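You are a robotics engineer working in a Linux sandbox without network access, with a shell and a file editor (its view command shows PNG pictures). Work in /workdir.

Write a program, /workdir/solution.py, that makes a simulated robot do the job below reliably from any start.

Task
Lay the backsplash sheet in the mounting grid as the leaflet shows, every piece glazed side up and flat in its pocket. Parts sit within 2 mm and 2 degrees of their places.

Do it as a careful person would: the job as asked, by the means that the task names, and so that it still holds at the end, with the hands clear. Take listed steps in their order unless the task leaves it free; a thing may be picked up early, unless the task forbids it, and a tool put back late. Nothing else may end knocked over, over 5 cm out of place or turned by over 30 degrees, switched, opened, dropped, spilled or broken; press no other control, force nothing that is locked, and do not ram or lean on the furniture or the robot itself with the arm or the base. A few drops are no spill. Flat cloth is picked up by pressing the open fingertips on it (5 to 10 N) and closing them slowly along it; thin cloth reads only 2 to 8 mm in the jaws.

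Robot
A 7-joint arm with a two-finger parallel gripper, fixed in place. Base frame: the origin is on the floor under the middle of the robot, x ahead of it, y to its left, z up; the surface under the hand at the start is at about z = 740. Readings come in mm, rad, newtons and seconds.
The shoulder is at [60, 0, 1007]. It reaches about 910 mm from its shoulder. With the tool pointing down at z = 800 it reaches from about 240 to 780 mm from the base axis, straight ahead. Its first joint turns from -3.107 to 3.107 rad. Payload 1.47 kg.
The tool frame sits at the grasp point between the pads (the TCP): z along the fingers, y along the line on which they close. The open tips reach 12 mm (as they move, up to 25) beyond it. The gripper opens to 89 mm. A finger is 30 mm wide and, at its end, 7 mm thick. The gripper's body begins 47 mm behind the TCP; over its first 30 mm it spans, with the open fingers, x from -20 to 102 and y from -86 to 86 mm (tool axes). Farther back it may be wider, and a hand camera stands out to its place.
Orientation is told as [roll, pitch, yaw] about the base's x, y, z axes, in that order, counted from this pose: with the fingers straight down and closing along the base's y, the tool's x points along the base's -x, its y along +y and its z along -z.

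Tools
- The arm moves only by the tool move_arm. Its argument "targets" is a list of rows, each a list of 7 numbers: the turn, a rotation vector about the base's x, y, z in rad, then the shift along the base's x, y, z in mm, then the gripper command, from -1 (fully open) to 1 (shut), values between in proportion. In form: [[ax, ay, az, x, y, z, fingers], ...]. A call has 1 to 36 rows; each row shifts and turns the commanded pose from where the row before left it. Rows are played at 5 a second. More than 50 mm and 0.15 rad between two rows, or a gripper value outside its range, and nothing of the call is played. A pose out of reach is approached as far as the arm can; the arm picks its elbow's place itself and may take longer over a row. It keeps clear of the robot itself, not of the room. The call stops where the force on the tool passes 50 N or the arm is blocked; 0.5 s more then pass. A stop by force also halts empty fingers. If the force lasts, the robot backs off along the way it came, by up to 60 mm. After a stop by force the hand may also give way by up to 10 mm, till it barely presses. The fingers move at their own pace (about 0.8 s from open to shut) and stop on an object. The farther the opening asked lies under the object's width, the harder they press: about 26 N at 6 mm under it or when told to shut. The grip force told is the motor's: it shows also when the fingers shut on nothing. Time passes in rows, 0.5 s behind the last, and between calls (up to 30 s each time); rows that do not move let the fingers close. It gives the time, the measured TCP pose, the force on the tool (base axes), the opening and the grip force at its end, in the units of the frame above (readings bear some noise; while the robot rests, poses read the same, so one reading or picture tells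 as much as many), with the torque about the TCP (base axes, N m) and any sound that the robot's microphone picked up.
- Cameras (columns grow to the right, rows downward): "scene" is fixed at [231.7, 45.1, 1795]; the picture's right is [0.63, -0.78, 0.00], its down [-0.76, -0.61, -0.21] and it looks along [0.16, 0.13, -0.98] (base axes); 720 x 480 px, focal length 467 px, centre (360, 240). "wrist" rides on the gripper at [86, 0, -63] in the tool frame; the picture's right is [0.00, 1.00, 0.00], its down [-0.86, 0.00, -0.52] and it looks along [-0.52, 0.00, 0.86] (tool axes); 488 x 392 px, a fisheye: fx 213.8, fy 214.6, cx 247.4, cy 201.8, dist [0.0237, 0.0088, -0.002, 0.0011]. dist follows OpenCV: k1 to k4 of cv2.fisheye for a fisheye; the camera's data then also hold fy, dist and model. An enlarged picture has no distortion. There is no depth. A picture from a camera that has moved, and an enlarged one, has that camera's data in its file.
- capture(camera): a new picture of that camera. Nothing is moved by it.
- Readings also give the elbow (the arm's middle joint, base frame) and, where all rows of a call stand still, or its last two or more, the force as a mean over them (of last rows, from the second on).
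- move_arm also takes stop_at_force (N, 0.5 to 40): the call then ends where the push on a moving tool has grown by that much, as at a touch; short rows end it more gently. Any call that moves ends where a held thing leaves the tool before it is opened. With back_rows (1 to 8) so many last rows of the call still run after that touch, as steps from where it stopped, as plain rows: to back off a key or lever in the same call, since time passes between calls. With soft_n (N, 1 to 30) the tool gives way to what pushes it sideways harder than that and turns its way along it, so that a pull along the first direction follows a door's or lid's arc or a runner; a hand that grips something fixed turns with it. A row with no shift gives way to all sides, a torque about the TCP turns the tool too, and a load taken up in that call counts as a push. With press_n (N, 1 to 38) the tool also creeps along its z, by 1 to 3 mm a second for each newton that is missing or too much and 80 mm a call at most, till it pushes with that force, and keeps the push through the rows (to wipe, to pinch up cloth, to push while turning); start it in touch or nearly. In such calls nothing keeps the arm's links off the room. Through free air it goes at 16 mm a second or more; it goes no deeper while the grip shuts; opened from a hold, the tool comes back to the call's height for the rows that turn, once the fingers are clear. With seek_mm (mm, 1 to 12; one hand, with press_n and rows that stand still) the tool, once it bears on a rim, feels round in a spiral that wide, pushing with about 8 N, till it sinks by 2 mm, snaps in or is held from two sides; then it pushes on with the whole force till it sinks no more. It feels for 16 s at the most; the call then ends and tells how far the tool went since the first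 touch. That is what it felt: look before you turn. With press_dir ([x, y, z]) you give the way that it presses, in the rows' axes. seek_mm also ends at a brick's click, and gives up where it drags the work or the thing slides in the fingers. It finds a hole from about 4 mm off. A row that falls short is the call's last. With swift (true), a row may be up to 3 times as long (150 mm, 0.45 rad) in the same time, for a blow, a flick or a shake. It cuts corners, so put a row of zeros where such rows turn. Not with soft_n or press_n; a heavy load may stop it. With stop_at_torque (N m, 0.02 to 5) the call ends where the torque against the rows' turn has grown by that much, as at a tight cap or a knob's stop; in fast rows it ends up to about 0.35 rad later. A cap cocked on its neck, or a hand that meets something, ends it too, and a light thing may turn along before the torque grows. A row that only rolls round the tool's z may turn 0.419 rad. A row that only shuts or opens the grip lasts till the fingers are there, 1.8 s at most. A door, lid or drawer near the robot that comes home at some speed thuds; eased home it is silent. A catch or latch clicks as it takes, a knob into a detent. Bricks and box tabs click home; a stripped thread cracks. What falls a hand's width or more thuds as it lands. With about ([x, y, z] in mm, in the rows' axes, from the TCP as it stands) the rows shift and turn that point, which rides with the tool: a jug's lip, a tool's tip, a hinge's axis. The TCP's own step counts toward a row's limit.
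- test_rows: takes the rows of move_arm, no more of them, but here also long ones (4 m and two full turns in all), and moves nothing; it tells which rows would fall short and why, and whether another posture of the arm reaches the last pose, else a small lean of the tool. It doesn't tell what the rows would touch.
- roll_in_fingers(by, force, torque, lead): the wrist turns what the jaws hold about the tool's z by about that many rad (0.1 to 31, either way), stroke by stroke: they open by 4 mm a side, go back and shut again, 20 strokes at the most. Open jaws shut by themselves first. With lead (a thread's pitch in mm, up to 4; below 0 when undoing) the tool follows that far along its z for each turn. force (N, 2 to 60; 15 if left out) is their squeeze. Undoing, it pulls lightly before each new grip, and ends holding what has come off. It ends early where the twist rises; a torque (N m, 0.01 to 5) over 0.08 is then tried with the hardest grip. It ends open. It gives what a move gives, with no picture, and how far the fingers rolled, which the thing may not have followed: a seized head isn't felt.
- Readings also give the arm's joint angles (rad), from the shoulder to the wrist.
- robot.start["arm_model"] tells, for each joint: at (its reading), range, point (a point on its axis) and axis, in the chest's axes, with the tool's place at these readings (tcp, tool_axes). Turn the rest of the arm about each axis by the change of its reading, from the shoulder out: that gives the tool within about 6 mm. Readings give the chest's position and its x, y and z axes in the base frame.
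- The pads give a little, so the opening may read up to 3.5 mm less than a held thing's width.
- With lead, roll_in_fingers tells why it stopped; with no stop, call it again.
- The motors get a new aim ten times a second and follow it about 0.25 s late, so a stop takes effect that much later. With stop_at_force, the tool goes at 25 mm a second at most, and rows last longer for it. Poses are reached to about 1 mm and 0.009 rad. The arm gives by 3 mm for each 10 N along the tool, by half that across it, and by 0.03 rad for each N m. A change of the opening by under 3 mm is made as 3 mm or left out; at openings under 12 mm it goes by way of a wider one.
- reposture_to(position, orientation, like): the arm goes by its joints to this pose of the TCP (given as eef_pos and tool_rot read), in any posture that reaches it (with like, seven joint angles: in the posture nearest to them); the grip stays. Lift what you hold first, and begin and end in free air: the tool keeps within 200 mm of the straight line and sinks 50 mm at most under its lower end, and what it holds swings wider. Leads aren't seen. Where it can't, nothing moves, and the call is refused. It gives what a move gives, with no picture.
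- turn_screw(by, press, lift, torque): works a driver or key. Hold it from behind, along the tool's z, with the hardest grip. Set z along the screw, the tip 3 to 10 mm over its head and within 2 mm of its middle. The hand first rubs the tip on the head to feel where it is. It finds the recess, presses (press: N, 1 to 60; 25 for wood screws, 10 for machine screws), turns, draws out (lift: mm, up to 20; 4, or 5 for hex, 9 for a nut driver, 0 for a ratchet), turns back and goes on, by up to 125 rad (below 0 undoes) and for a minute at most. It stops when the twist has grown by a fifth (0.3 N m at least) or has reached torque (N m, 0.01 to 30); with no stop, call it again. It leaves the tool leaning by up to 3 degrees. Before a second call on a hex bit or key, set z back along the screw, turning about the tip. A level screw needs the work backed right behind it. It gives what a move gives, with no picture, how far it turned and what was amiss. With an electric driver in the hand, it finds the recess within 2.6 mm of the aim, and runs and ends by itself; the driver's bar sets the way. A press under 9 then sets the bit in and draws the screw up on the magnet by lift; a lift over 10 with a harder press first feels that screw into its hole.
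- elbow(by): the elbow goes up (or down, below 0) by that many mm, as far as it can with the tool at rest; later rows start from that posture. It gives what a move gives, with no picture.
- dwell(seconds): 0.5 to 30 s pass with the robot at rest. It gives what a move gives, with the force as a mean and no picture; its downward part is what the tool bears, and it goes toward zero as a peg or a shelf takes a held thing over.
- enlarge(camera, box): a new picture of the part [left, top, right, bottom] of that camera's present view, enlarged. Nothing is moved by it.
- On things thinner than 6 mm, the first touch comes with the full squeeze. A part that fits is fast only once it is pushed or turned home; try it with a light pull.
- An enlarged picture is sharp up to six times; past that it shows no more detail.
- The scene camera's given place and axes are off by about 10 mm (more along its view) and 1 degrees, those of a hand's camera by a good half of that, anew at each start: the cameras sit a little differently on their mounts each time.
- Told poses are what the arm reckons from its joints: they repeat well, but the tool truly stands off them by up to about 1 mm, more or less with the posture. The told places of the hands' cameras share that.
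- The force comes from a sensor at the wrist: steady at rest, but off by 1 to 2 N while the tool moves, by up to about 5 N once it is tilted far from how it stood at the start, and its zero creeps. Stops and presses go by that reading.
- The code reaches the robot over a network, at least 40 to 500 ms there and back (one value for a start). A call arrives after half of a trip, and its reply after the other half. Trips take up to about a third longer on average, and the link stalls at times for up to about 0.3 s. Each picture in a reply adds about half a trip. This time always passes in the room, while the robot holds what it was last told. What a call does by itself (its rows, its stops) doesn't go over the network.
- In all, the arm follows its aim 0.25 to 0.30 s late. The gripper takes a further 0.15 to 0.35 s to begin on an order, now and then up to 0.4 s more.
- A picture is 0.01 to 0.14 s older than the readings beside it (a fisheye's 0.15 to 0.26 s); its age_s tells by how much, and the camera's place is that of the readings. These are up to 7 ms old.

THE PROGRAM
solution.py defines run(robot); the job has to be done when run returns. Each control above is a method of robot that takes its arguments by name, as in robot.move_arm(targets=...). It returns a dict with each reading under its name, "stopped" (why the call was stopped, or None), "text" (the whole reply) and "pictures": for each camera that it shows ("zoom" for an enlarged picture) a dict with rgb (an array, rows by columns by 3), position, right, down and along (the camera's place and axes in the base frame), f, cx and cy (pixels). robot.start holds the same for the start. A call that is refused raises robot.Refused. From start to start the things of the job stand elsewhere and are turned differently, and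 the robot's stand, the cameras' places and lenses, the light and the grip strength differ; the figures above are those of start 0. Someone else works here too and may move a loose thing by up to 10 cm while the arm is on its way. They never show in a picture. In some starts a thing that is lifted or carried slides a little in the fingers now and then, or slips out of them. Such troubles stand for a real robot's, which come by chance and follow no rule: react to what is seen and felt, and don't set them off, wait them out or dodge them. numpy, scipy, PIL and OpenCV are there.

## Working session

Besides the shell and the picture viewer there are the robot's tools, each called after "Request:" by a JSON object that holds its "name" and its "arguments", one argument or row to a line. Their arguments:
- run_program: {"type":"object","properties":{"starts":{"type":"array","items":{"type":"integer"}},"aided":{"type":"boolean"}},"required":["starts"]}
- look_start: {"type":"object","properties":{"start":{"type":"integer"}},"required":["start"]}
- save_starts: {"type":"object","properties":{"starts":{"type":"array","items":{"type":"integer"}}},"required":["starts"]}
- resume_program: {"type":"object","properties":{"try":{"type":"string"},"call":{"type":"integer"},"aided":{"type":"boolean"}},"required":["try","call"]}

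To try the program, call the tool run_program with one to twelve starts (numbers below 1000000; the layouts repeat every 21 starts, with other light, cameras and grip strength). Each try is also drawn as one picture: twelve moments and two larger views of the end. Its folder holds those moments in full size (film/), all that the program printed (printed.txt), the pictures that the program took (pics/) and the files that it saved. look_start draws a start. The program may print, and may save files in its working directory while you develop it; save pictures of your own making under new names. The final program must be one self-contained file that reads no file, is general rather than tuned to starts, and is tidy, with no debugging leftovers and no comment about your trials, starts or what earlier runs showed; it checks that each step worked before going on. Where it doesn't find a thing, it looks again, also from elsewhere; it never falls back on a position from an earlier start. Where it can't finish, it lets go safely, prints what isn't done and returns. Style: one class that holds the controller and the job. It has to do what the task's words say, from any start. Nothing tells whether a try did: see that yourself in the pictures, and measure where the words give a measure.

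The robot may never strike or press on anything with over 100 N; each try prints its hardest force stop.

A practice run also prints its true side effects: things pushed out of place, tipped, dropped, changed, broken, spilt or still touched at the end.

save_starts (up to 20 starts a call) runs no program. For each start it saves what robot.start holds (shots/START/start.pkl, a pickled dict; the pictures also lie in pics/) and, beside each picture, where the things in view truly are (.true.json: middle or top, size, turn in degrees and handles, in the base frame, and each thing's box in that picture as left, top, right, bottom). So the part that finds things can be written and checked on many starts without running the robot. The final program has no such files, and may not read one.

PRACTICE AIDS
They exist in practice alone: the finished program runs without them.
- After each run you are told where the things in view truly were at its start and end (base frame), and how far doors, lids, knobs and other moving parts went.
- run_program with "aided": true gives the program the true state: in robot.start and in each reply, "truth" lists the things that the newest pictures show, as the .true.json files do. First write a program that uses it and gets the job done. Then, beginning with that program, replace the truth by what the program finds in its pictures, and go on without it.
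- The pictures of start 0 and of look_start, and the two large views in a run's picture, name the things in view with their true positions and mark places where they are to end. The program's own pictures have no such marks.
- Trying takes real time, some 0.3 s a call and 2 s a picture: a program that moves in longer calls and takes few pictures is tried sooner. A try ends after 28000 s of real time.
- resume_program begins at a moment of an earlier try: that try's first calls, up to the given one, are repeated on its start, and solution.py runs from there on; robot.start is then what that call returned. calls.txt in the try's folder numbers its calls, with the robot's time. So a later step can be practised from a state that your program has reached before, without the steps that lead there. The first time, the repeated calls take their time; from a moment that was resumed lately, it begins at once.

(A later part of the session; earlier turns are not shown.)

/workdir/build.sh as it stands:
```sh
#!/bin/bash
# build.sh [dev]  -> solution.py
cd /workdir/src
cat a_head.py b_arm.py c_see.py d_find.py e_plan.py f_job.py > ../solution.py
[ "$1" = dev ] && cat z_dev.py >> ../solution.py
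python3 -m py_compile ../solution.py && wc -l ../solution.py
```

```bash
cd /workdir; cat src/f_job.py
```

```text
    # ------------------------------------------------------------------ getting to know the bench

    def grid_outline(self, margin=20):
        return put(self.grid, corners((GRID_SIZE[0] + 2 * margin, GRID_SIZE[1] + 2 * margin, 0)))

    def overlook(self, point, facing, height):
        """Move the camera high over a point, tipped up so that it looks nearly straight down."""
        hand = self.posed(np.zeros(3), facing, 0.2 * heading(facing - np.pi / 2))
        eye = np.r_[point[:2], self.table + height]
        hand = moved(hand, eye - put(hand, self.camera[:3, 3]))
        return self.lifted(hand, 0)

    def search_grid(self):
        """Look round from high up until the grid is seen from right above it."""
        ahead = bearing(self.hand[:3, 3])
        for swing in (0, 0.6, -0.6, 1.2, -1.2):
            point = SHOULDER + 540 * heading(ahead + swing)
            for _ in range(3):
                self.reposture(self.overlook(point, bearing(point), 440))
                view = self.capture()
                self.measure_cast(view)
                self.grid = self.spot_grid(view)
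                if self.grid is None:
                    break
                if np.linalg.norm(self.grid[:2, 3] - point[:2]) < 120:
                    return
                point = self.grid[:3, 3]
        raise RuntimeError("the mounting grid isn't to be seen")

    def calibrate(self, views):
        """Fit the grid, and how the camera sits on the hand, to pictures from different poses."""
        self.grid, agreement = self.fit_grid(views, self.grid, (24, 12, 5, 3, 2),
                                             mount_leeway=[5, 5, 8, 0.012, 0.012, 0.012])
        if agreement < 0.8:
            raise RuntimeError("the pictures of the grid don't agree")

    def learn_bench(self):
        """Find the grid, calibrate the camera on it, survey the bench and feel its height."""
        self.mount, views = np.eye(4), []
        self.search_grid()
        facing = yaw_of(self.grid) + np.pi / 2
        for x, angle in ((0, 0), (70, 1.5), (-70, -1.5)):
            self.go(self.overlook(put(self.grid, (x, -10, 0)), facing + angle, 360), rest=2)
            views.append(self.close_up(self.grid_outline(30)))
            self.calibrate(views)
        self.survey()

        self.jaws = 0.0
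        for angle in (1.5, -1.5):
            spot = put(self.grid, (0, -40, self.tip(0) + 35))
            self.travel(self.posed(spot, facing + angle), rest=2)
            views.append(self.capture())
            if not self.track_grid(views[-1]):
                raise RuntimeError("the grid has been moved")
        self.go(moved(self.aim, -Z * 27), stop_at_force=4)
        if not self.touch(16):
            raise RuntimeError("the grid's floor wasn't felt")
        error = Z * (self.hand[2, 3] - self.tip(0) - self.grid[2, 3])
        self.go(moved(self.aim, Z * 70), rest=2)
        views.append(self.capture())
        if not self.track_grid(views[-1]):
            raise RuntimeError("the grid has been moved")
        self.table += error[2]
        self.grid = moved(self.grid, error)
        self.boards = [(moved(frame, error), size) for frame, size in self.boards]
        self.calibrate(views)

    def prepare(self):
        for _ in range(4):
            try:
                return self.learn_bench()
            except self.troubles as trouble:
                print(f"Looking again: {trouble}")
                self.follow(self.lifted(self.aim, self.table + 280))
        raise RuntimeError("the grid couldn't be made out")

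    def track_grid(self, *views, reaches=(5, 2.5, 1.5)):
        """Refine the grid's pose in pictures; returns whether the grid is still there."""
        frame, agreement = self.fit_grid(views, self.grid, reaches, (3, 3, 1e-3, 1e-5, 1e-5, 0.02),
                                         blockers=self.piece_boxes())
        self.debug = (offset(self.grid, frame), agreement)
        if agreement > 0.55:
            self.grid = frame
        return agreement > 0.55

    def refind_grid(self):
        """Look for the grid where it may have been moved to, from higher and higher up."""
        last = self.grid
        for height in (190, 260, 370):
            self.travel(self.viewpoint(put(last, corners((100, 100, 0))), height), rest=2)
            view = self.capture()
            self.grid = self.spot_grid(view)
            if self.grid is not None and self.track_grid(view, reaches=(12, 5, 2.5, 1.5)):
                return
            self.grid = last
        raise RuntimeError("the grid isn't where it was")

    def survey(self, shift=np.zeros(3)):
        """Look over the bench from three places and note the leaflet, boards and loose pieces."""
        facing, views = yaw_of(self.grid) + np.pi / 2, []
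        xs = (300, 0, -300) if put(inverse(self.grid), self.hand[:3, 3])[0] > 0 else (-300, 0, 300)
        for x in xs:
            point = put(self.grid, shift + (x, 10, 0))
            self.travel(self.overlook(point, facing, 375), rest=2)
            span = level(*self.eye_now()[:2], self.table, facing)
            views.append(self.close_up(put(span, lattice((-290, 270), (-190, 190), [0]))))
        if not self.track_grid(views[1], reaches=(8, 4, 2.5)):
            self.refind_grid()
        self.leaflet = self.find_leaflet(views) or self.leaflet
        self.boards = self.find_boards(views)
        self.loose, pieces = [], self.find_pieces(views)
        for piece in pieces:
            piece.frame = self.resting(piece.kind, piece.frame, self.boxes())
        self.loose = pieces

    def eye_now(self):
        return put(self.hand, self.camera[:3, 3])

    # ------------------------------------------------------------------ one piece

    def outline(self, kind, frame, margin):
        return put(frame, corners(np.add(SIZES[kind], (2 * margin, 2 * margin, 0))))

    def look_at(self, kind, frame, facing=None, aside=0.0):
        """A close picture of a piece from above."""
        height = 140 + 0.15 * SIZES[kind][0]
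        self.travel(self.viewpoint(self.outline(kind, frame, 6), height, facing, aside), rest=2)
        return self.close_up(self.outline(kind, frame, 16))

    def locate(self, piece, views, reaches):
        """Fit a loose piece: flat on what is under it if that suits the pictures, else freely."""
        length, width, height = SIZES[piece.kind]
        frame, agreement = self.fit_piece(views, piece.kind, piece.frame, reaches,
                                          (10, 10, 6, 0.25 if width > 20 else 0.06, 0.25, 0.3))
        self.debug = [frame, agreement]
        under = self.ground(put(frame, self.footprint(piece.kind, 10)), self.boxes(piece), -2.0)
        levels = set(np.round(under, 1))
        if np.any(np.isclose(under, self.grid[2, 3] + RIB_HEIGHT)):
            levels.add(self.grid[2, 3])
        free, needed = frame, agreement - 0.15
        slope = abs(free[2, 0]) if piece.kind in BARS else tilt_of(free)
        for z in levels:
            if slope < 0.17 and abs(z + height / 2 - free[2, 3]) < 3 + length / 50:
                flat = level(*free[:2, 3], z + height / 2, yaw_of(free))
                flat, support = self.fit_piece(views, piece.kind, flat, (4, 2, 1.2),
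                                               (3, 3, 0.15, 1e-4, 1e-4, 0.05))
                self.debug += [z, support]
                if support > needed:
                    frame, agreement, needed = flat, support, support
        home = self.pocket_at(piece.kind, frame, 3)
        laid = home and home.filled and abs(offset(self.grid @ home.place, frame)[2]) < 4
        if agreement < 0.62 or laid:
            self.false_leads.append(piece)
            raise RuntimeError(f"the {piece.kind} piece isn't where it was seen")
        piece.frame = frame

    def examine(self, piece, pocket):
        """Look closely at a loose piece, also from both sides if one look may mislead."""
        grip = self.plan_grip(piece, piece.frame, [0], pocket)
        facing = None if grip is None else self.unposed(piece.frame @ grip)[3]
        self.jaws = SIZES[piece.kind][1] + JAW_PLAY
        views = [self.look_at(piece.kind, piece.frame, facing)]
        self.locate(piece, views, (12, 6, 3, 1.5))
        if tilt_of(piece.frame) > 0.01 or self.over_grid(piece.frame, 30) or piece.kind in BARS:
            facing = self.unposed(self.hand)[3]
            views += [self.look_at(piece.kind, piece.frame, facing, aside) for aside in (45, -45)]
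            if piece.kind == "liner":
                self.check_side(piece, views)
            self.locate(piece, views, (8, 4, 2.5, 1.5))
        return views

    def check_side(self, piece, views):
        """Note it if the liner lies on its side."""
        lying = self.resting(piece.kind, piece.frame, self.boxes(piece))
        for spin in self.spins(piece.kind):
            frame, agreement = self.fit_piece(views, "fallen", lying @ spin, (8, 4, 2.5, 1.5),
                                              (10, 10, 6, 0.06, 0.25, 0.3))
            if agreement > 0.6 and self.shows_back(views, frame):
                piece.kind, piece.frame = "fallen", frame

    def bring_fingers(self, hand):
        """Shut the fingers and bring them a little way over a pose."""
        self.jaws = 0.0
        near = np.linalg.norm(self.aim[:2, 3] - hand[:2, 3]) < 30
        turning = abs(self.twist(hand) - self.twist(self.aim)) > 0.3
        (self.go if near and not turning else self.travel)(moved(hand, Z * 20))

    def feel(self, kind, frame, spot, shift=np.zeros(3), give=0.0):
        """Touch a spot of a piece, which may give way by so much, with the shut fingers.

        Returns how much higher the spot was than thought, or None if nothing was felt.
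        """
        facing = None if shift.any() else self.unposed(self.aim)[3]
        hand = self.plan_press(frame, spot, shift, facing)
        if hand is None:
            raise RuntimeError(f"the {kind} piece is out of reach")
        self.bring_fingers(hand)
        if self.follow(moved(hand, Z * 7), stop_at_force=4, rest=0) and not self.touch(13 + give):
            return None
        return (self.shut_tips(self.hand) - self.shut_tips(hand))[:, 2].mean()

    def drag(self, force, shift, stride=4.0):
        """Press on what the fingers touch, carry it along and rise."""
        pressing = dict(press_n=force, press_dir=[0, 0, -1], stop_at_force=force + 10)
        self.follow(self.aim, rest=2, **pressing)
        self.follow(moved(self.aim, shift), stride=stride, **pressing)
        self.go(moved(self.aim, Z * 20), stride=10.0)

    def push(self, start, end):
        """Come down beside a piece, push it until the fingers truly stand at a pose, and rise."""
        self.bring_fingers(start)
        way = unit(end[:3, 3] - start[:3, 3])
        free = self.settle(start, (2, 1, 0.6, 0.02, 0.02, 0.03))
        for _ in range(4):
            missing = (end[:3, 3] - self.hand[:3, 3]) @ way
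            if free and missing > 0.4:
                free = self.follow(moved(self.aim, way * missing), stride=2.0, stop_at_force=5)
        self.go(moved(self.aim, Z * 20 - way * 2), stride=10.0)

    def slide(self, piece):
        """Slide a piece to where it can be taken; returns False if there is no such place."""
        plan = self.plan_slide(piece)
        if plan is None:
            return False
        spot, goal = plan
        shift = (goal[:3, 3] - piece.frame[:3, 3]) * (1, 1, 0)
        self.slides.append((piece.frame[:3, 3], unit(shift)))
        give = max(self.headroom(put(piece.frame, [spot * (1, 1, -1)]), self.boxes(piece), 0), 0)
        if self.feel(piece.kind, piece.frame, spot, shift, give) is None:
            raise RuntimeError(f"the {piece.kind} piece wasn't felt")
        self.drag(5, shift)
        piece.frame = goal
        return True

    def roll_over(self, piece):
        """Roll the fallen liner onto its back, with a pad's rubber edge just past its middle."""
        _, width, height = SIZES[piece.kind]
        self.jaws = width + 14
        spot = put(piece.frame, (0, 2 - self.jaws / 2, height / 2 + self.tip(self.jaws) + 3))
        hands = [self.posed(spot, yaw_of(piece.frame @ spin)) for spin in self.spins(piece.kind)]
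        hand = min(hands, key=lambda hand: abs(self.twist(hand)))
        self.travel(moved(hand, Z * 10))
        if not (self.settle(hand, (3, 0.6, 1, 0.02, 0.02, 0.03)) and self.touch(6)):
            raise RuntimeError("the liner wasn't felt")
        self.drag(5, piece.frame[:3, 1] * (width + 1), stride=2.0)
        piece.frame = moved(piece.frame, piece.frame[:3, 1] * 0.6 * width)

    def approach(self, piece, grip):
        """Bring the open jaws over a piece."""
        self.jaws = SIZES[piece.kind][1] + JAW_PLAY
        above = piece.frame @ grip @ pose(-Z * 25)
        if np.linalg.norm(offset(self.aim, above) * (1, 1, 1, 100, 100, 100)) > 10:
            self.travel(above, rest=2)

    def pick(self, piece, grip):
        """Take a piece and lift it off."""
        kind, width = piece.kind, SIZES[piece.kind][1]
        self.approach(piece, grip)
        if not self.settle(piece.frame @ grip, (1.5, 1.0, 0.45, 0.012, 0.012, 0.02)):
            raise RuntimeError(f"something is in the way of taking the {kind} piece")
        self.set_jaws(max(width - 8, 0))
        if abs(self.reading["opening"] - width + 1) > 3:
            raise RuntimeError(f"the jaws missed the {kind} piece")
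        self.loose = [other for other in self.loose if other is not piece]
        self.held = piece
        piece.in_hand = self.squared(inverse(self.hand) @ piece.frame)
        self.check_hold(HOLDS[:1])
        self.go(moved(self.aim, Z * 6), stride=6.0)

    def squared(self, in_hand):
        """A piece's pose in the hand once the pads have centred it and laid its sides flat."""
        across = in_hand[:3, :2] @ np.round(in_hand[1, :2])
        result = pose(axes=turn(np.cross(across, Y)) @ in_hand[:3, :3])
        return moved(result, (in_hand[0, 3], np.median(self.centres), in_hand[2, 3]))

    def check_hold(self, holds=HOLDS):
        """Measure how the held piece sits in the fingers, where it may have slid."""
        piece = self.held
        if not self.holding():
            raise RuntimeError(f"the {piece.kind} piece has slipped out")
        before = self.hand @ piece.in_hand
        view = self.close_up(self.outline(piece.kind, before, 14))
        if piece.kind not in BARS:
            view.blockers = []
        order = [0, 1, 2, 3, 4, 5] if abs(piece.in_hand[1, 1]) > 0.7 else [1, 0, 2, 4, 3, 5]
        best = 0.4
        self.debug = []
        for handicap, reaches, leeway in holds:
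            frame, agreement = self.fit_piece([view], piece.kind, before, reaches,
                                              np.take(leeway, order))
            score = agreement - handicap - 0.08 * abs(offset(before, frame)[order[0]])
            self.debug += [offset(before, frame)[order][[0, 2, 4]] * (1, 1, 57.3), score]
            if score > best:
                best, piece.in_hand = score, inverse(self.hand) @ frame
        self.centres.append(piece.in_hand[1, 3])

    def let_go(self):
        """Open just enough and rise off the piece, which is loose again until it is checked."""
        piece, self.held = self.held, None
        self.set_jaws(SIZES[piece.kind][1] + JAW_PLAY)
        self.go(moved(self.aim, Z * 20), stride=10.0, rest=0)
        return piece

    def hover(self, place):
        """The tool pose that holds the piece just over a place, or None if there is none."""
        way = self.placing(self.held.kind, self.held.in_hand, place)
        if way is None:
            return None
        hand = way[1] @ inverse(self.held.in_hand)
        return self.lifted(hand, self.ground(put(hand, self.load()), self.boxes(), 12).max() + 6)

    def rim_viewpoint(self, hand):
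        """A tool pose near another, from which the camera sees the grid's rim on its own side."""
        way = heading(self.unposed(hand)[3])
        rim = (self.grid_outline(0) @ way).max()
        missing = max(rim - 25 - put(hand, self.camera[:3, 3]) @ way, 0)
        for rise in (0, 30, 60):
            spot = moved(hand, way * max(missing - 0.4 * rise, 0))
            height = self.ground(put(spot, self.load()), self.boxes(), 30).max() + CLEARANCE
            spot = self.lifted(spot, height + rise)
            if self.within_reach(spot, 1.0) and self.clears_leaflet(spot, self.jaws, self.load()):
                return spot
        return self.lifted(hand, self.table + 110)

    def line_up(self, pocket):
        """Bring the held piece over its pocket by sight; returns the tool's pose for laying it."""
        for _ in range(4):
            above = self.hover(self.grid @ pocket.place)
            if above is None:
                return None
            self.travel(self.rim_viewpoint(above), rest=2)
            views = [self.capture()]
            if self.track_grid(*views):
                self.travel(above, rest=2)
                self.check_hold()
                views.append(self.capture())
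            if len(views) == 1 or not self.track_grid(*views):
                self.refind_grid()
                continue
            way = self.placing(self.held.kind, self.held.in_hand, self.grid @ pocket.place)
            if way is None:
                return None
            goal = way[1] @ inverse(self.held.in_hand)
            if np.linalg.norm(offset(self.hand, goal)[:2]) < 15:
                return goal
        raise RuntimeError("the pocket couldn't be lined up")

    def insert(self, pocket):
        """Lower the held piece into its pocket as far as the fingers can go with it."""
        length, width, _ = SIZES[self.held.kind]
        fingers = np.vstack([self.finger_points(width + play) for play in (0, JAW_PLAY)])
        tolerances = (0.4, 0.4, 0.7, 0.02, 0.01, 0.6 / length)
        for _ in range(3):
            goal = self.line_up(pocket)
            if goal is None:
                return False
            bottom = put(goal, self.load())[:, 2].min() - self.grid[2, 3]
            room = self.headroom(put(goal, fingers), self.grid_boxes() + self.laid_boxes(), 0.5)
            lowest = max(-bottom - 0.5, 0.5 - room)
            ready = max(RIB_HEIGHT + 1.5 - bottom, lowest)
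            if not self.settle(moved(goal, Z * ready), tolerances):
                self.settle(moved(goal, Z * (ready + 4)), tolerances)
            met = self.touch(self.hand[2, 3] - goal[2, 3] - lowest, 4.0)
            miss = self.hand[:3, 3] - goal[:3, 3]
            self.debug = (offset(goal, self.hand), met, lowest, 'try', _)
            if bottom + miss[2] < RIB_HEIGHT - 1.5 or not met and np.hypot(*miss[:2]) < 1.1:
                break
        return True

    def set_down(self):
        """Put the held piece on the nearest free spot of a board."""
        piece, boxes = self.held, self.boxes()
        now = self.hand @ piece.in_hand
        steps = np.arange(-100, 101, 20)
        spots = [spot for frame, _ in self.boards for spot in put(frame, lattice(steps, steps, [0]))]
        for spot in sorted(spots, key=lambda spot: np.linalg.norm(spot - now[:3, 3])):
            for angle in np.radians([0, 30, -30, 60, -60, 90]):
                place = self.lies_well(piece.kind, level(*spot, yaw_of(now) + angle), boxes)
                above = None if place is None else self.hover(place)
                if above is not None:
                    self.travel(above)
                    self.touch(40, 3.0)
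                    piece.frame = place
                    self.loose.append(self.let_go())
                    return
        raise RuntimeError(f"no free spot for the {piece.kind} piece")

    def shows(self, view, kind, frame):
        """Whether a piece's face has the colour of its glaze in a picture."""
        points = self.face_points(kind, frame)
        rgb = self.sample(view, points)[self.visible(view, points)]
        self.debug = len(rgb) and self.glaze_measure(view, kind, frame)(rgb).mean()
        return len(rgb) > 0 and self.glaze_measure(view, kind, frame)(rgb).mean() > 0.35

    def confirm(self, pocket):
        """Feel and see that a piece lies flat in its pocket; work it in with a fingertip if not."""
        kind, place = pocket.kind, self.grid @ pocket.place
        middle = Z * SIZES[kind][2] / 2
        for nudges in range(5):
            proud = self.feel(kind, place, middle)
            self.go(moved(self.aim, Z * 15), stride=15.0, rest=0)
            if proud is None or proud < -2.5:
                break
            facing = self.unposed(self.hand)[3]
            if proud < SEATED:
                return any(self.shows(self.look_at(kind, place, facing, aside), kind, place)
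                           for aside in (0, 60, -60))
            frame, agreement = self.fit_piece(
                [self.look_at(kind, place, facing)], kind, moved(place, Z * proud), (8, 4, 2.5, 1.5),
                (4, 4, 3, 0.1, 0.05, 0.05), self.piece_boxes())
            if agreement < 0.55 or nudges == 4:
                break
            self.work_in(kind, frame, place)
        return False

    def work_in(self, kind, frame, place):
        """Bring a piece that lies on the ribs over its pocket: by a push if it can, or by a drag."""
        push, home = self.plan_push(kind, frame, place), (place - frame)[:3, 3] * (1, 1, 0)
        stroke = home + 8 * unit(home)
        if push:
            self.push(*push)
        elif self.feel(kind, frame, Z * SIZES[kind][2] / 2, stroke) is not None:
            self.drag(9, stroke)

    # ------------------------------------------------------------------ the job

    def attempt(self, pocket):
        """One go at filling a pocket, or at making a piece for it easier to take."""
        kind = pocket.kind
        pieces = [piece for piece in self.loose if piece.kind == kind]
        if not pieces:
            raise RuntimeError(f"no loose {kind} piece is in sight")
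        piece = max(pieces, key=lambda piece: piece.frame[2, 3] / 20 + piece.score
                    - np.linalg.norm(piece.frame[:3, 3] - SHOULDER) / 300)
        views = self.examine(piece, pocket)
        if piece.kind == "fallen":
            return self.set_upright(piece)
        usable = PITCHES if kind in BARS else PITCHES[:3]
        grip = self.plan_grip(piece, piece.frame, usable, pocket)
        home = self.pocket_at(kind, piece.frame, 10)
        if home and home.kind == kind and not home.filled:
            if grip is None or abs(offset(self.grid @ home.place, piece.frame)[2]) < SEATED:
                self.loose = [other for other in self.loose if other is not piece]
                return self.sign_off(home)
        if grip is not None:
            self.approach(piece, grip)
            views.append(self.close_up(self.outline(kind, piece.frame, 10)))
            self.locate(piece, views, (4, 2.5, 1.5))
            if not self.can_take(kind, piece.frame @ grip, self.boxes(piece)):
                grip = self.plan_grip(piece, piece.frame, usable, pocket)
        if grip is None:
            if not (self.slide(piece) or self.carry_aside(piece)):
                raise RuntimeError(f"the {kind} piece can't be taken as it lies")
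            return None
        self.pick(piece, grip)
        if not self.insert(pocket):
            return self.set_down()
        self.let_go()
        return self.sign_off(pocket)

    def sign_off(self, pocket):
        pocket.filled = self.confirm(pocket)
        if not pocket.filled:
            raise RuntimeError(f"the {pocket.kind} piece didn't go into its pocket")

    def carry_aside(self, piece):
        """Take a piece in any way and put it on a free spot; returns False if there is no grip."""
        grip = self.plan_grip(piece, piece.frame, PITCHES)
        if grip is not None:
            self.pick(piece, grip)
            self.set_down()
        return grip is not None

    def set_upright(self, piece):
        """One step toward turning the fallen liner glazed side up; it is looked at anew after it."""
        if self.lies_well(piece.kind, piece.frame, self.boxes(piece)) is not None:
            self.roll_over(piece)
        elif not (self.carry_aside(piece) or self.slide(piece)):
            raise RuntimeError("the liner can't be taken as it lies")
        piece.kind = "liner"

    def free_hand(self):
        """After a mishap: put down what is still held, and rise."""
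        if self.holding():
            with suppress(*self.troubles):
                self.set_down()
        holding, self.held = self.holding(), None
        if holding:
            self.touch(60, 3.0)
        self.jaws = min(max(self.jaws, self.reading["opening"] + JAW_PLAY), FULL_OPENING)
        self.follow(self.aim, self.lifted(self.aim, self.table + 70))

    def fill(self, pocket):
        """Fill a pocket; after each mishap the bench is looked over anew, from other places."""
        lost = False
        for number in range(12):
            try:
                if lost:
                    self.survey(45 * heading(2.4 * number))
                if abs(self.reading["joint angles"][2]) > 0.6:
                    self.go(self.lifted(self.aim, self.table + 120))
                    self.reposture(self.aim)
                lost = False
                self.attempt(pocket)
            except self.troubles as trouble:
                print(f"Looking again: {trouble}")
                self.free_hand()
                lost = True
            if pocket.filled:
                return
        raise RuntimeError(f"a {pocket.kind} piece couldn't be laid")

    def inspect(self):
        """Look over the whole sheet; returns whether every piece is still in its pocket."""
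        facing, doubtful = yaw_of(self.grid) + np.pi / 2, self.pockets
        for x in (0, 110, -110):
            self.travel(self.overlook(put(self.grid, (x, -10, 0)), facing, 320), rest=2)
            view = self.close_up(self.grid_outline(30))
            if not self.track_grid(view):
                self.refind_grid()
            doubtful = [p for p in doubtful if not self.shows(view, p.kind, self.grid @ p.place)]
            if not doubtful:
                return True
        for pocket in doubtful:
            pocket.filled = False
        return False

    def run(self):
        try:
            self.prepare()
            for _ in range(3):
                for pocket in self.pockets:
                    if not pocket.filled:
                        self.fill(pocket)
                if self.inspect():
                    break
                self.survey()
        except self.troubles as trouble:
            print(f"Stopped: {trouble}")
        self.free_hand()
        missing = [pocket.kind for pocket in self.pockets if not pocket.filled]
        print(f"Not laid: {', '.join(missing)}" if missing else "The sheet is laid.")


def run(robot):
    SheetLayer(robot).run()
```

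```bash
cd /workdir; cat src/z_dev.py; cat dev/log.sh; ./build.sh dev
```

```text
import pickle as _pk, traceback as _tb
np.set_printoptions(precision=2, suppress=True, linewidth=200)
_LOG = []
def _f(v):
    if isinstance(v, np.ndarray) and v.shape == (6,): return str(v * [1, 1, 1, 57.3, 57.3, 57.3])
    if isinstance(v, np.ndarray) and v.shape == (4, 4): return '%s yaw%.1f tilt%.1f' % (v[:3, 3], np.degrees(yaw_of(v)), np.degrees(tilt_of(v)))
    if isinstance(v, (tuple, list)): return ' '.join(_f(x) for x in v)
    if isinstance(v, (float, np.floating)): return '%.2f' % v
    return str(v)
_OUT = []
def _say(*a): _OUT.append(' '.join(_f(x) for x in a))
def print(*a):
    import builtins
    builtins.print(*a); _say('!!', *a)
class Dev(SheetLayer):
    debug = None
    def view_of(self, picture):
        v = super().view_of(picture); v.n = len(_LOG)
        _LOG.append(dict(pic=picture, r={k: x for k, x in self.reading.items() if k not in ('pictures', 'text', 'arm_model')}, fits=[]))
        return v
    def fit_piece(self, views, kind, frame, reaches, leeway, blockers=()):
        r = super().fit_piece(views, kind, frame, reaches, leeway, blockers)
        _LOG[views[-1].n]['fits'].append(dict(kind=kind, views=[v.n for v in views], frame=frame, reaches=reaches, leeway=leeway, blockers=blockers, out=r, mount=self.mount, cast=self.cast))
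        return r
    def fit_grid(self, views, frame, reaches, *a, **k):
        m = self.mount
        r = super().fit_grid(views, frame, reaches, *a, **k)
        _LOG[views[-1].n]['fits'].append(dict(kind='grid', views=[v.n for v in views], frame=frame, reaches=reaches, a=a, k=k, out=r, mount=self.mount, mount0=m, cast=self.cast))
        if 'mount_leeway' in k: _say('   cal', r, offset(np.eye(4), self.mount))
        return r
    def follow(self, *a, **k):
        ok = super().follow(*a, **k)
        if not ok and 'changed by as much' not in str(self.reading['stopped']): _say('   stop:', (self.reading['stopped'] or 'REACH')[:70], self.hand[:3, 3], np.array(self.reading['force']))
        return ok
    def settle(self, goal, *a):
        self.trail = []; r = super().settle(goal, *a); _say('   settle', r, [m[:3] for m in self.trail[:-1]], offset(goal, self.hand)); return r
def _wrap(name, show):
    base = getattr(SheetLayer, name)
    def f(self, *a, **k):
        self.debug = None
        try: r = base(self, *a, **k)
        except RuntimeError as e:
            _say('  ', name, 'RAISED', e, self.debug if name == 'locate' else self.hand[:3, 3], '#%d' % (len(_LOG) - 1)); raise
        _say('  ', name, show(self, a, r), '#%d' % (len(_LOG) - 1))
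        return r
    setattr(Dev, name, f)
_wrap('spot_grid', lambda s, a, r: (r, s.debug))
_wrap('learn_bench', lambda s, a, r: s.table)
_wrap('track_grid', lambda s, a, r: s.debug)
_wrap('find_pieces', lambda s, a, r: ('trim*', [(k, [c[0] for c in v[:4]]) for k, v in s.debug.items()]))
_wrap('locate', lambda s, a, r: (a[0].kind, a[0].frame, '| free', s.debug))
_wrap('check_hold', lambda s, a, r: (s.debug, 'in hand', s.held.in_hand[:3, 3]))
_wrap('insert', lambda s, a, r: s.debug)
_wrap('confirm', lambda s, a, r: (r, s.debug))
_wrap('feel', lambda s, a, r: r)
_wrap('drag', lambda s, a, r: a[1])
_wrap('inspect', lambda s, a, r: r)
_wrap('pick', lambda s, a, r: (a[1][:3, 3], 'pitch', float(np.degrees(tilt_of(a[1]))), 'open', s.reading['opening'], s.reading['grasp_force'], s.held.in_hand[:3, 3]))
_wrap('set_down', lambda s, a, r: '')
_wrap('push', lambda s, a, r: (a[1][:3,3]-a[0][:3,3], s.hand[:3,3]-a[1][:3,3]))
_wrap('roll_over', lambda s, a, r: '')
_wrap('shows_back', lambda s, a, r: (r, s.debug))
_wrap('plan_slide', lambda s, a, r: r)

_wrap('fill', lambda s, a, r: ('=====', a[0].kind, 't', s.reading['time_s'], np.array(s.reading['joint angles'])[[0, 2, 4, 6]]))
def run(robot):
    j = Dev(robot)
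    try: j.run()
    except Exception: print(_tb.format_exc())
    _pk.dump(dict(log=_LOG, grid=j.grid, table=j.table, leaflet=j.leaflet, boards=j.boards), open('log.pkl', 'wb'))
    open('dev.txt', 'w').write('\n'.join(_OUT) + '\n')
#!/bin/bash
# log.sh RUNDIR-prefix : only the unusual lines of a dev log
for d in $(ls -d /workdir/runs/$1* /workdir/runs/$1 2>/dev/null | sort -u | { [ -d /workdir/runs/$1 ] && grep "$1\$" || cat; }); do echo "== $(basename $d)"; python3 - $d/dev.txt <<'PY'
import sys,re
for l in open(sys.argv[1]):
    l=l.rstrip(); w=l.split()
    if not w: continue
    k=w[0]; show=k in("plan_slide","!!",'stop:','drag','push','set_down','roll_over') or 'RAISED' in l or not l.startswith(' ')
    if k=='locate': show|=' tilt0.0 |' not in l
    if k=='pick': show|='pitch 0.00' not in l
    if k=='insert': show|='try 0' not in l
    if k=='feel': show|=w[1]=='None' or abs(float(w[1]))>0.6
    if k=='confirm': show|=w[1]!='True' or float(w[2])<0.6
    if show: print(l[:190])
PY
done
1686 ../solution.py
```

Request:
{"name": "run_program", "arguments": {
  "starts": [10,13,14,15,17,8]
}}

```text
start 10: the program ran to its end; ended at 617 s after 436 calls; force stops 0; side effects: none; picture: runs/033_start10/film.png
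truly, at the start (base frame, mm): tile mounting grid middle [561.0, 140.0, 748.0], turned -87.0 degrees; herringbone tile middle [476.0, 352.0, 757.0], turned 0.0 degrees; herringbone tile middle [508.0, 454.0, 757.0], turned 167.0 degrees; herringbone tile middle [513.0, 566.0, 755.0], turned -122.0 degrees; herringbone tile middle [608.0, 352.0, 757.0], turned 0.0 degrees; herringbone tile middle [477.0, -56.0, 757.0], turned 2.0 degrees; herringbone tile middle [480.0, -136.0, 757.0], turned 2.0 degrees; accent tile middle [610.0, 432.0, 757.0], turned 0.0 degrees; accent tile middle [664.0, -85.0, 753.0], turned -178.0 degrees; accent tile middle [578.0, -64.0, 757.0], turned -37.0 degrees; accent tile middle [412.0, 542.0, 755.0], turned 148.0 degrees; pencil liner middle [531.0, -197.0, 760.0], turned 2.0 degrees; brass edge trim middle [532.0, -243.0, 758.0], turned 2.0 degrees; tile board middle [542.0, 432.0, 746.0], turned -90.0 degrees
truly, at the end (base frame, mm): tile mounting grid middle [561.0, 140.0, 748.0], turned -87.0 degrees; herringbone tile middle [521.0, 138.0, 757.0], turned 93.0 degrees; herringbone tile middle [598.0, 168.0, 757.0], turned -177.0 degrees; herringbone tile middle [466.0, 187.0, 757.0], turned -87.0 degrees; herringbone tile middle [499.0, 58.0, 757.0], turned 3.0 degrees; herringbone tile middle [576.0, 89.0, 757.0], turned 93.0 degrees; herringbone tile middle [543.0, 216.0, 757.0], turned 3.0 degrees; accent tile middle [629.0, 66.0, 757.0], turned 3.0 degrees; accent tile middle [626.0, 117.0, 757.0], turned -87.0 degrees; accent tile middle [620.0, 221.0, 757.0], turned 3.0 degrees; accent tile middle [471.0, 108.0, 757.0], turned 94.0 degrees; pencil liner middle [660.0, 145.0, 760.0], turned 93.0 degrees; brass edge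 trim middle [679.0, 146.0, 758.0], turned 93.0 degrees; trim board middle [530.0, -139.0, 746.0], turned -88.0 degrees; backsplash leaflet middle [860.0, 122.0, 873.0], turned -94.0 degrees
truly, parts that move: kettle switch turns from 0 (shut) to 14 (open) degrees: 0 at the start, 0 to 0 on the way, 0 at the end
Looking again: the liner piece has slipped out
Looking again: the teal piece has slipped out
Looking again: the teal piece has slipped out
The sheet is laid.

start 13: the program ran to its end; ended at 652 s after 381 calls; force stops 0; side effects: none; picture: runs/033_start13/film.png
truly, at the start (base frame, mm): tile mounting grid middle [330.0, 396.0, 748.0], turned -40.0 degrees; herringbone tile middle [113.0, 482.0, 757.0], turned 46.0 degrees; herringbone tile middle [28.0, 509.0, 757.0], turned 40.0 degrees; herringbone tile middle [69.0, 619.0, 757.0], turned -40.0 degrees; herringbone tile middle [204.0, 577.0, 757.0], turned 46.0 degrees; herringbone tile middle [421.0, 181.0, 757.0], turned 57.0 degrees; herringbone tile middle [488.0, 138.0, 757.0], turned 57.0 degrees; accent tile middle [175.0, 650.0, 757.0], turned 98.0 degrees; accent tile middle [501.0, 324.0, 757.0], turned -63.0 degrees; accent tile middle [552.0, 238.0, 757.0], turned 57.0 degrees; accent tile middle [125.0, 754.0, 753.0], turned -71.0 degrees; pencil liner middle [568.0, 147.0, 760.0], turned 57.0 degrees; brass edge trim middle [607.0, 122.0, 758.0], turned 57.0 degrees; tile board middle [101.0, 585.0, 746.0], turned -44.0 degrees; backsplash leaflet middle [530.0, 625.0, 873.0], turned -48.0 degrees
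truly, at the end (base frame, mm): tile mounting grid middle [330.0, 396.0, 748.0], turned -40.0 degrees; herringbone tile middle [304.0, 366.0, 757.0], turned 140.0 degrees; herringbone tile middle [335.0, 442.0, 757.0], turned 50.0 degrees; herringbone tile middle [230.0, 359.0, 757.0], turned -40.0 degrees; herringbone tile middle [347.0, 296.0, 757.0], turned 50.0 degrees; herringbone tile middle [377.0, 372.0, 757.0], turned -40.0 degrees; herringbone tile middle [262.0, 436.0, 757.0], turned 50.0 degrees; accent tile middle [431.0, 395.0, 757.0], turned 50.0 degrees; accent tile middle [391.0, 428.0, 757.0], turned -40.0 degrees; accent tile middle [312.0, 496.0, 757.0], turned 50.0 degrees; accent tile middle [290.0, 309.0, 757.0], turned -130.0 degrees; pencil liner middle [394.0, 473.0, 760.0], turned 140.0 degrees; brass edge trim middle [406.0, 486.0, 758.0], turned 140.0 degrees; trim board middle [520.0, 178.0, 746.0], turned -33.0 degrees; backsplash leaflet middle [530.0, 625.0, 873.0], turned -48.0 degrees
Looking again: the teal piece has slipped out
The sheet is laid.

start 14: the program ran to its end; ended at 658 s after 383 calls; force stops 0; side effects: none; picture: runs/033_start14/film.png
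truly, at the start (base frame, mm): tile mounting grid middle [358.0, 444.0, 748.0], turned -41.0 degrees; herringbone tile middle [168.0, 527.0, 757.0], turned 48.0 degrees; herringbone tile middle [109.0, 580.0, 757.0], turned 48.0 degrees; herringbone tile middle [49.0, 634.0, 757.0], turned 48.0 degrees; herringbone tile middle [256.0, 625.0, 757.0], turned 48.0 degrees; herringbone tile middle [487.0, 244.0, 757.0], turned 41.0 degrees; herringbone tile middle [498.0, 150.0, 757.0], turned 57.0 degrees; accent tile middle [231.0, 709.0, 757.0], turned -28.0 degrees; accent tile middle [576.0, 322.0, 757.0], turned 41.0 degrees; accent tile middle [649.0, 291.0, 757.0], turned -91.0 degrees; accent tile middle [184.0, 774.0, 756.0], turned -176.0 degrees; pencil liner middle [619.0, 169.0, 760.0], turned 41.0 degrees; brass edge trim middle [650.0, 135.0, 758.0], turned 41.0 degrees
truly, at the end (base frame, mm): tile mounting grid middle [358.0, 444.0, 748.0], turned -41.0 degrees; herringbone tile middle [332.0, 413.0, 757.0], turned 139.0 degrees; herringbone tile middle [364.0, 490.0, 757.0], turned 49.0 degrees; herringbone tile middle [259.0, 409.0, 757.0], turned 139.0 degrees; herringbone tile middle [374.0, 343.0, 757.0], turned 49.0 degrees; herringbone tile middle [405.0, 419.0, 757.0], turned 139.0 degrees; herringbone tile middle [290.0, 484.0, 757.0], turned 49.0 degrees; accent tile middle [460.0, 441.0, 757.0], turned -41.0 degrees; accent tile middle [342.0, 543.0, 757.0], turned 48.0 degrees; accent tile middle [420.0, 475.0, 757.0], turned -42.0 degrees; accent tile middle [317.0, 357.0, 757.0], turned 139.0 degrees; pencil liner middle [424.0, 519.0, 760.0], turned 139.0 degrees; brass edge trim middle [436.0, 532.0, 758.0], turned 139.0 degrees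; tile board middle [153.0, 629.0, 746.0], turned -42.0 degrees; trim board middle [581.0, 213.0, 746.0], turned -49.0 degrees; backsplash leaflet middle [612.0, 625.0, 873.0], turned -48.0 degrees
Looking again: the red piece isn't where it was seen
Looking again: the amber piece isn't where it was seen
The sheet is laid.

start 15: the program ran to its end; ended at 555 s after 392 calls; force stops 0; side effects: none; picture: runs/033_start15/film.png
truly, at the start (base frame, mm): tile mounting grid middle [483.0, 148.0, 748.0], turned -92.0 degrees; herringbone tile middle [446.0, 350.0, 757.0], turned 6.0 degrees; herringbone tile middle [438.0, 429.0, 757.0], turned 6.0 degrees; herringbone tile middle [410.0, 538.0, 757.0], turned 63.0 degrees; herringbone tile middle [577.0, 363.0, 757.0], turned 6.0 degrees; herringbone tile middle [499.0, -38.0, 757.0], turned -6.0 degrees; herringbone tile middle [421.0, -119.0, 757.0], turned -7.0 degrees; accent tile middle [571.0, 443.0, 757.0], turned 6.0 degrees; accent tile middle [591.0, -43.0, 757.0], turned -14.0 degrees; accent tile middle [597.0, -136.0, 757.0], turned 79.0 degrees; accent tile middle [502.0, 561.0, 756.0], turned 69.0 degrees; pencil liner middle [532.0, -185.0, 760.0], turned -6.0 degrees; brass edge trim middle [527.0, -231.0, 758.0], turned -6.0 degrees; trim board middle [539.0, -128.0, 746.0], turned -96.0 degrees
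truly, at the end (base frame, mm): tile mounting grid middle [483.0, 148.0, 748.0], turned -92.0 degrees; herringbone tile middle [443.0, 150.0, 757.0], turned 88.0 degrees; herringbone tile middle [523.0, 173.0, 757.0], turned -2.0 degrees; herringbone tile middle [393.0, 204.0, 757.0], turned 88.0 degrees; herringbone tile middle [414.0, 73.0, 757.0], turned -2.0 degrees; herringbone tile middle [493.0, 96.0, 757.0], turned 88.0 degrees; herringbone tile middle [473.0, 227.0, 757.0], turned -3.0 degrees; accent tile middle [544.0, 68.0, 757.0], turned -2.0 degrees; accent tile middle [550.0, 224.0, 757.0], turned -2.0 degrees; accent tile middle [547.0, 120.0, 757.0], turned 88.0 degrees; accent tile middle [391.0, 126.0, 757.0], turned -2.0 degrees; pencil liner middle [583.0, 145.0, 760.0], turned 88.0 degrees; brass edge trim middle [602.0, 143.0, 758.0], turned 88.0 degrees; trim board middle [539.0, -128.0, 746.0], turned -96.0 degrees
Looking again: the teal piece has slipped out
Looking again: the red piece has slipped out
The sheet is laid.

start 17: the program ran to its end; ended at 921 s after 588 calls; force stops 0; side effects: none; picture: runs/033_start17/film.png
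truly, at the start (base frame, mm): tile mounting grid middle [383.0, 400.0, 748.0], turned -45.0 degrees; herringbone tile middle [158.0, 425.0, 757.0], turned 42.0 degrees; herringbone tile middle [131.0, 529.0, 757.0], turned -61.0 degrees; herringbone tile middle [11.0, 591.0, 757.0], turned 86.0 degrees; herringbone tile middle [263.0, 575.0, 757.0], turned 44.0 degrees; herringbone tile middle [463.0, 223.0, 757.0], turned 48.0 degrees; herringbone tile middle [523.0, 170.0, 757.0], turned 48.0 degrees; accent tile middle [133.0, 684.0, 757.0], turned -130.0 degrees; accent tile middle [559.0, 268.0, 757.0], turned -73.0 degrees; accent tile middle [626.0, 330.0, 753.0], turned -143.0 degrees; accent tile middle [200.0, 727.0, 757.0], turned 9.0 degrees; pencil liner middle [603.0, 166.0, 760.0], turned 48.0 degrees; brass edge trim middle [638.0, 136.0, 758.0], turned 48.0 degrees; tile board middle [160.0, 586.0, 746.0], turned -46.0 degrees
truly, at the end (base frame, mm): tile mounting grid middle [383.0, 400.0, 748.0], turned -45.0 degrees; herringbone tile middle [131.0, 529.0, 757.0], turned -61.0 degrees; herringbone tile middle [455.0, 401.0, 770.0], turned 128.0 degrees; herringbone tile middle [263.0, 575.0, 757.0], turned 44.0 degrees; herringbone tile middle [423.0, 373.0, 767.0], turned 135.0 degrees; herringbone tile middle [523.0, 170.0, 757.0], turned 48.0 degrees; accent tile middle [133.0, 684.0, 757.0], turned -130.0 degrees; accent tile middle [559.0, 268.0, 757.0], turned -73.0 degrees; accent tile middle [626.0, 330.0, 753.0], turned -143.0 degrees; accent tile middle [200.0, 727.0, 757.0], turned 9.0 degrees; pencil liner middle [455.0, 471.0, 760.0], turned 135.0 degrees; brass edge trim middle [467.0, 484.0, 758.0], turned 135.0 degrees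; trim board middle [560.0, 204.0, 746.0], turned -42.0 degrees; backsplash leaflet middle [569.0, 667.0, 873.0], turned -54.0 degrees; tile board middle [160.0, 586.0, 746.0], turned -46.0 degrees
Looking again: the teal piece didn't go into its pocket
Looking again: the teal piece didn't go into its pocket
Looking again: the teal piece didn't go into its pocket
Looking again: the teal piece isn't where it was seen
Looking again: the teal piece didn't go into its pocket
Looking again: something is in the way of taking the teal piece
Looking again: something is in the way of taking the teal piece
Looking again: something is in the way of taking the teal piece
Looking again: something is in the way of taking the teal piece
Looking again: something is in the way of taking the teal piece
Looking again: something is in the way of taking the teal piece
Looking again: something is in the way of taking the teal piece
Stopped: a teal piece couldn't be laid
Not laid: teal, teal, teal, cream, cream, cream, red, red, amber, amber

start 8: the program ran to its end; ended at 743 s after 444 calls; force stops 0; side effects: none; picture: runs/033_start8/film.png
truly, at the start (base frame, mm): tile mounting grid middle [454.0, 330.0, 748.0], turned -45.0 degrees; herringbone tile middle [261.0, 359.0, 757.0], turned -136.0 degrees; herringbone tile middle [208.0, 465.0, 757.0], turned 45.0 degrees; herringbone tile middle [271.0, 691.0, 754.0], turned -21.0 degrees; herringbone tile middle [396.0, 559.0, 755.0], turned -1.0 degrees; herringbone tile middle [541.0, 155.0, 757.0], turned 45.0 degrees; herringbone tile middle [597.0, 99.0, 757.0], turned 45.0 degrees; accent tile middle [182.0, 531.0, 757.0], turned 35.0 degrees; accent tile middle [651.0, 296.0, 757.0], turned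 -64.0 degrees; accent tile middle [681.0, 182.0, 757.0], turned 45.0 degrees; accent tile middle [212.0, 611.0, 757.0], turned 40.0 degrees; pencil liner middle [677.0, 89.0, 760.0], turned 45.0 degrees; brass edge trim middle [710.0, 57.0, 758.0], turned 45.0 degrees; tile board middle [254.0, 512.0, 746.0], turned -45.0 degrees
truly, at the end (base frame, mm): tile mounting grid middle [454.0, 330.0, 748.0], turned -45.0 degrees; herringbone tile middle [499.0, 301.0, 757.0], turned 135.0 degrees; herringbone tile middle [208.0, 465.0, 757.0], turned 45.0 degrees; herringbone tile middle [352.0, 302.0, 757.0], turned -45.0 degrees; herringbone tile middle [462.0, 375.0, 757.0], turned 45.0 degrees; herringbone tile middle [425.0, 302.0, 757.0], turned -45.0 degrees; herringbone tile middle [389.0, 375.0, 757.0], turned 45.0 degrees; accent tile middle [181.0, 531.0, 757.0], turned 35.0 degrees; accent tile middle [651.0, 296.0, 756.0], turned -64.0 degrees; accent tile middle [681.0, 182.0, 757.0], turned 45.0 degrees; accent tile middle [212.0, 611.0, 757.0], turned 40.0 degrees; pencil liner middle [525.0, 400.0, 760.0], turned -45.0 degrees; brass edge trim middle [537.0, 414.0, 758.0], turned -45.0 degrees; tile board middle [254.0, 512.0, 746.0], turned -45.0 degrees; backsplash leaflet middle [633.0, 599.0, 873.0], turned -41.0 degrees; trim board middle [636.0, 130.0, 746.0], turned -45.0 degrees
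Looking again: the cream piece isn't where it was seen
Looking again: the cream piece isn't where it was seen
Looking again: the cream piece isn't where it was seen
Looking again: the cream piece isn't where it was seen
Looking again: the cream piece isn't where it was seen
Looking again: the cream piece isn't where it was seen
Looking again: the cream piece isn't where it was seen
Looking again: the cream piece isn't where it was seen
Looking again: the cream piece isn't where it was seen
Looking again: the cream piece isn't where it was seen
Looking again: the cream piece isn't where it was seen
Looking again: the cream piece isn't where it was seen
Looking again: the cream piece isn't where it was seen
Looking again: the cream piece isn't where it was seen
Stopped: a cream piece couldn't be laid
Not laid: cream, red, red, amber, amber
```

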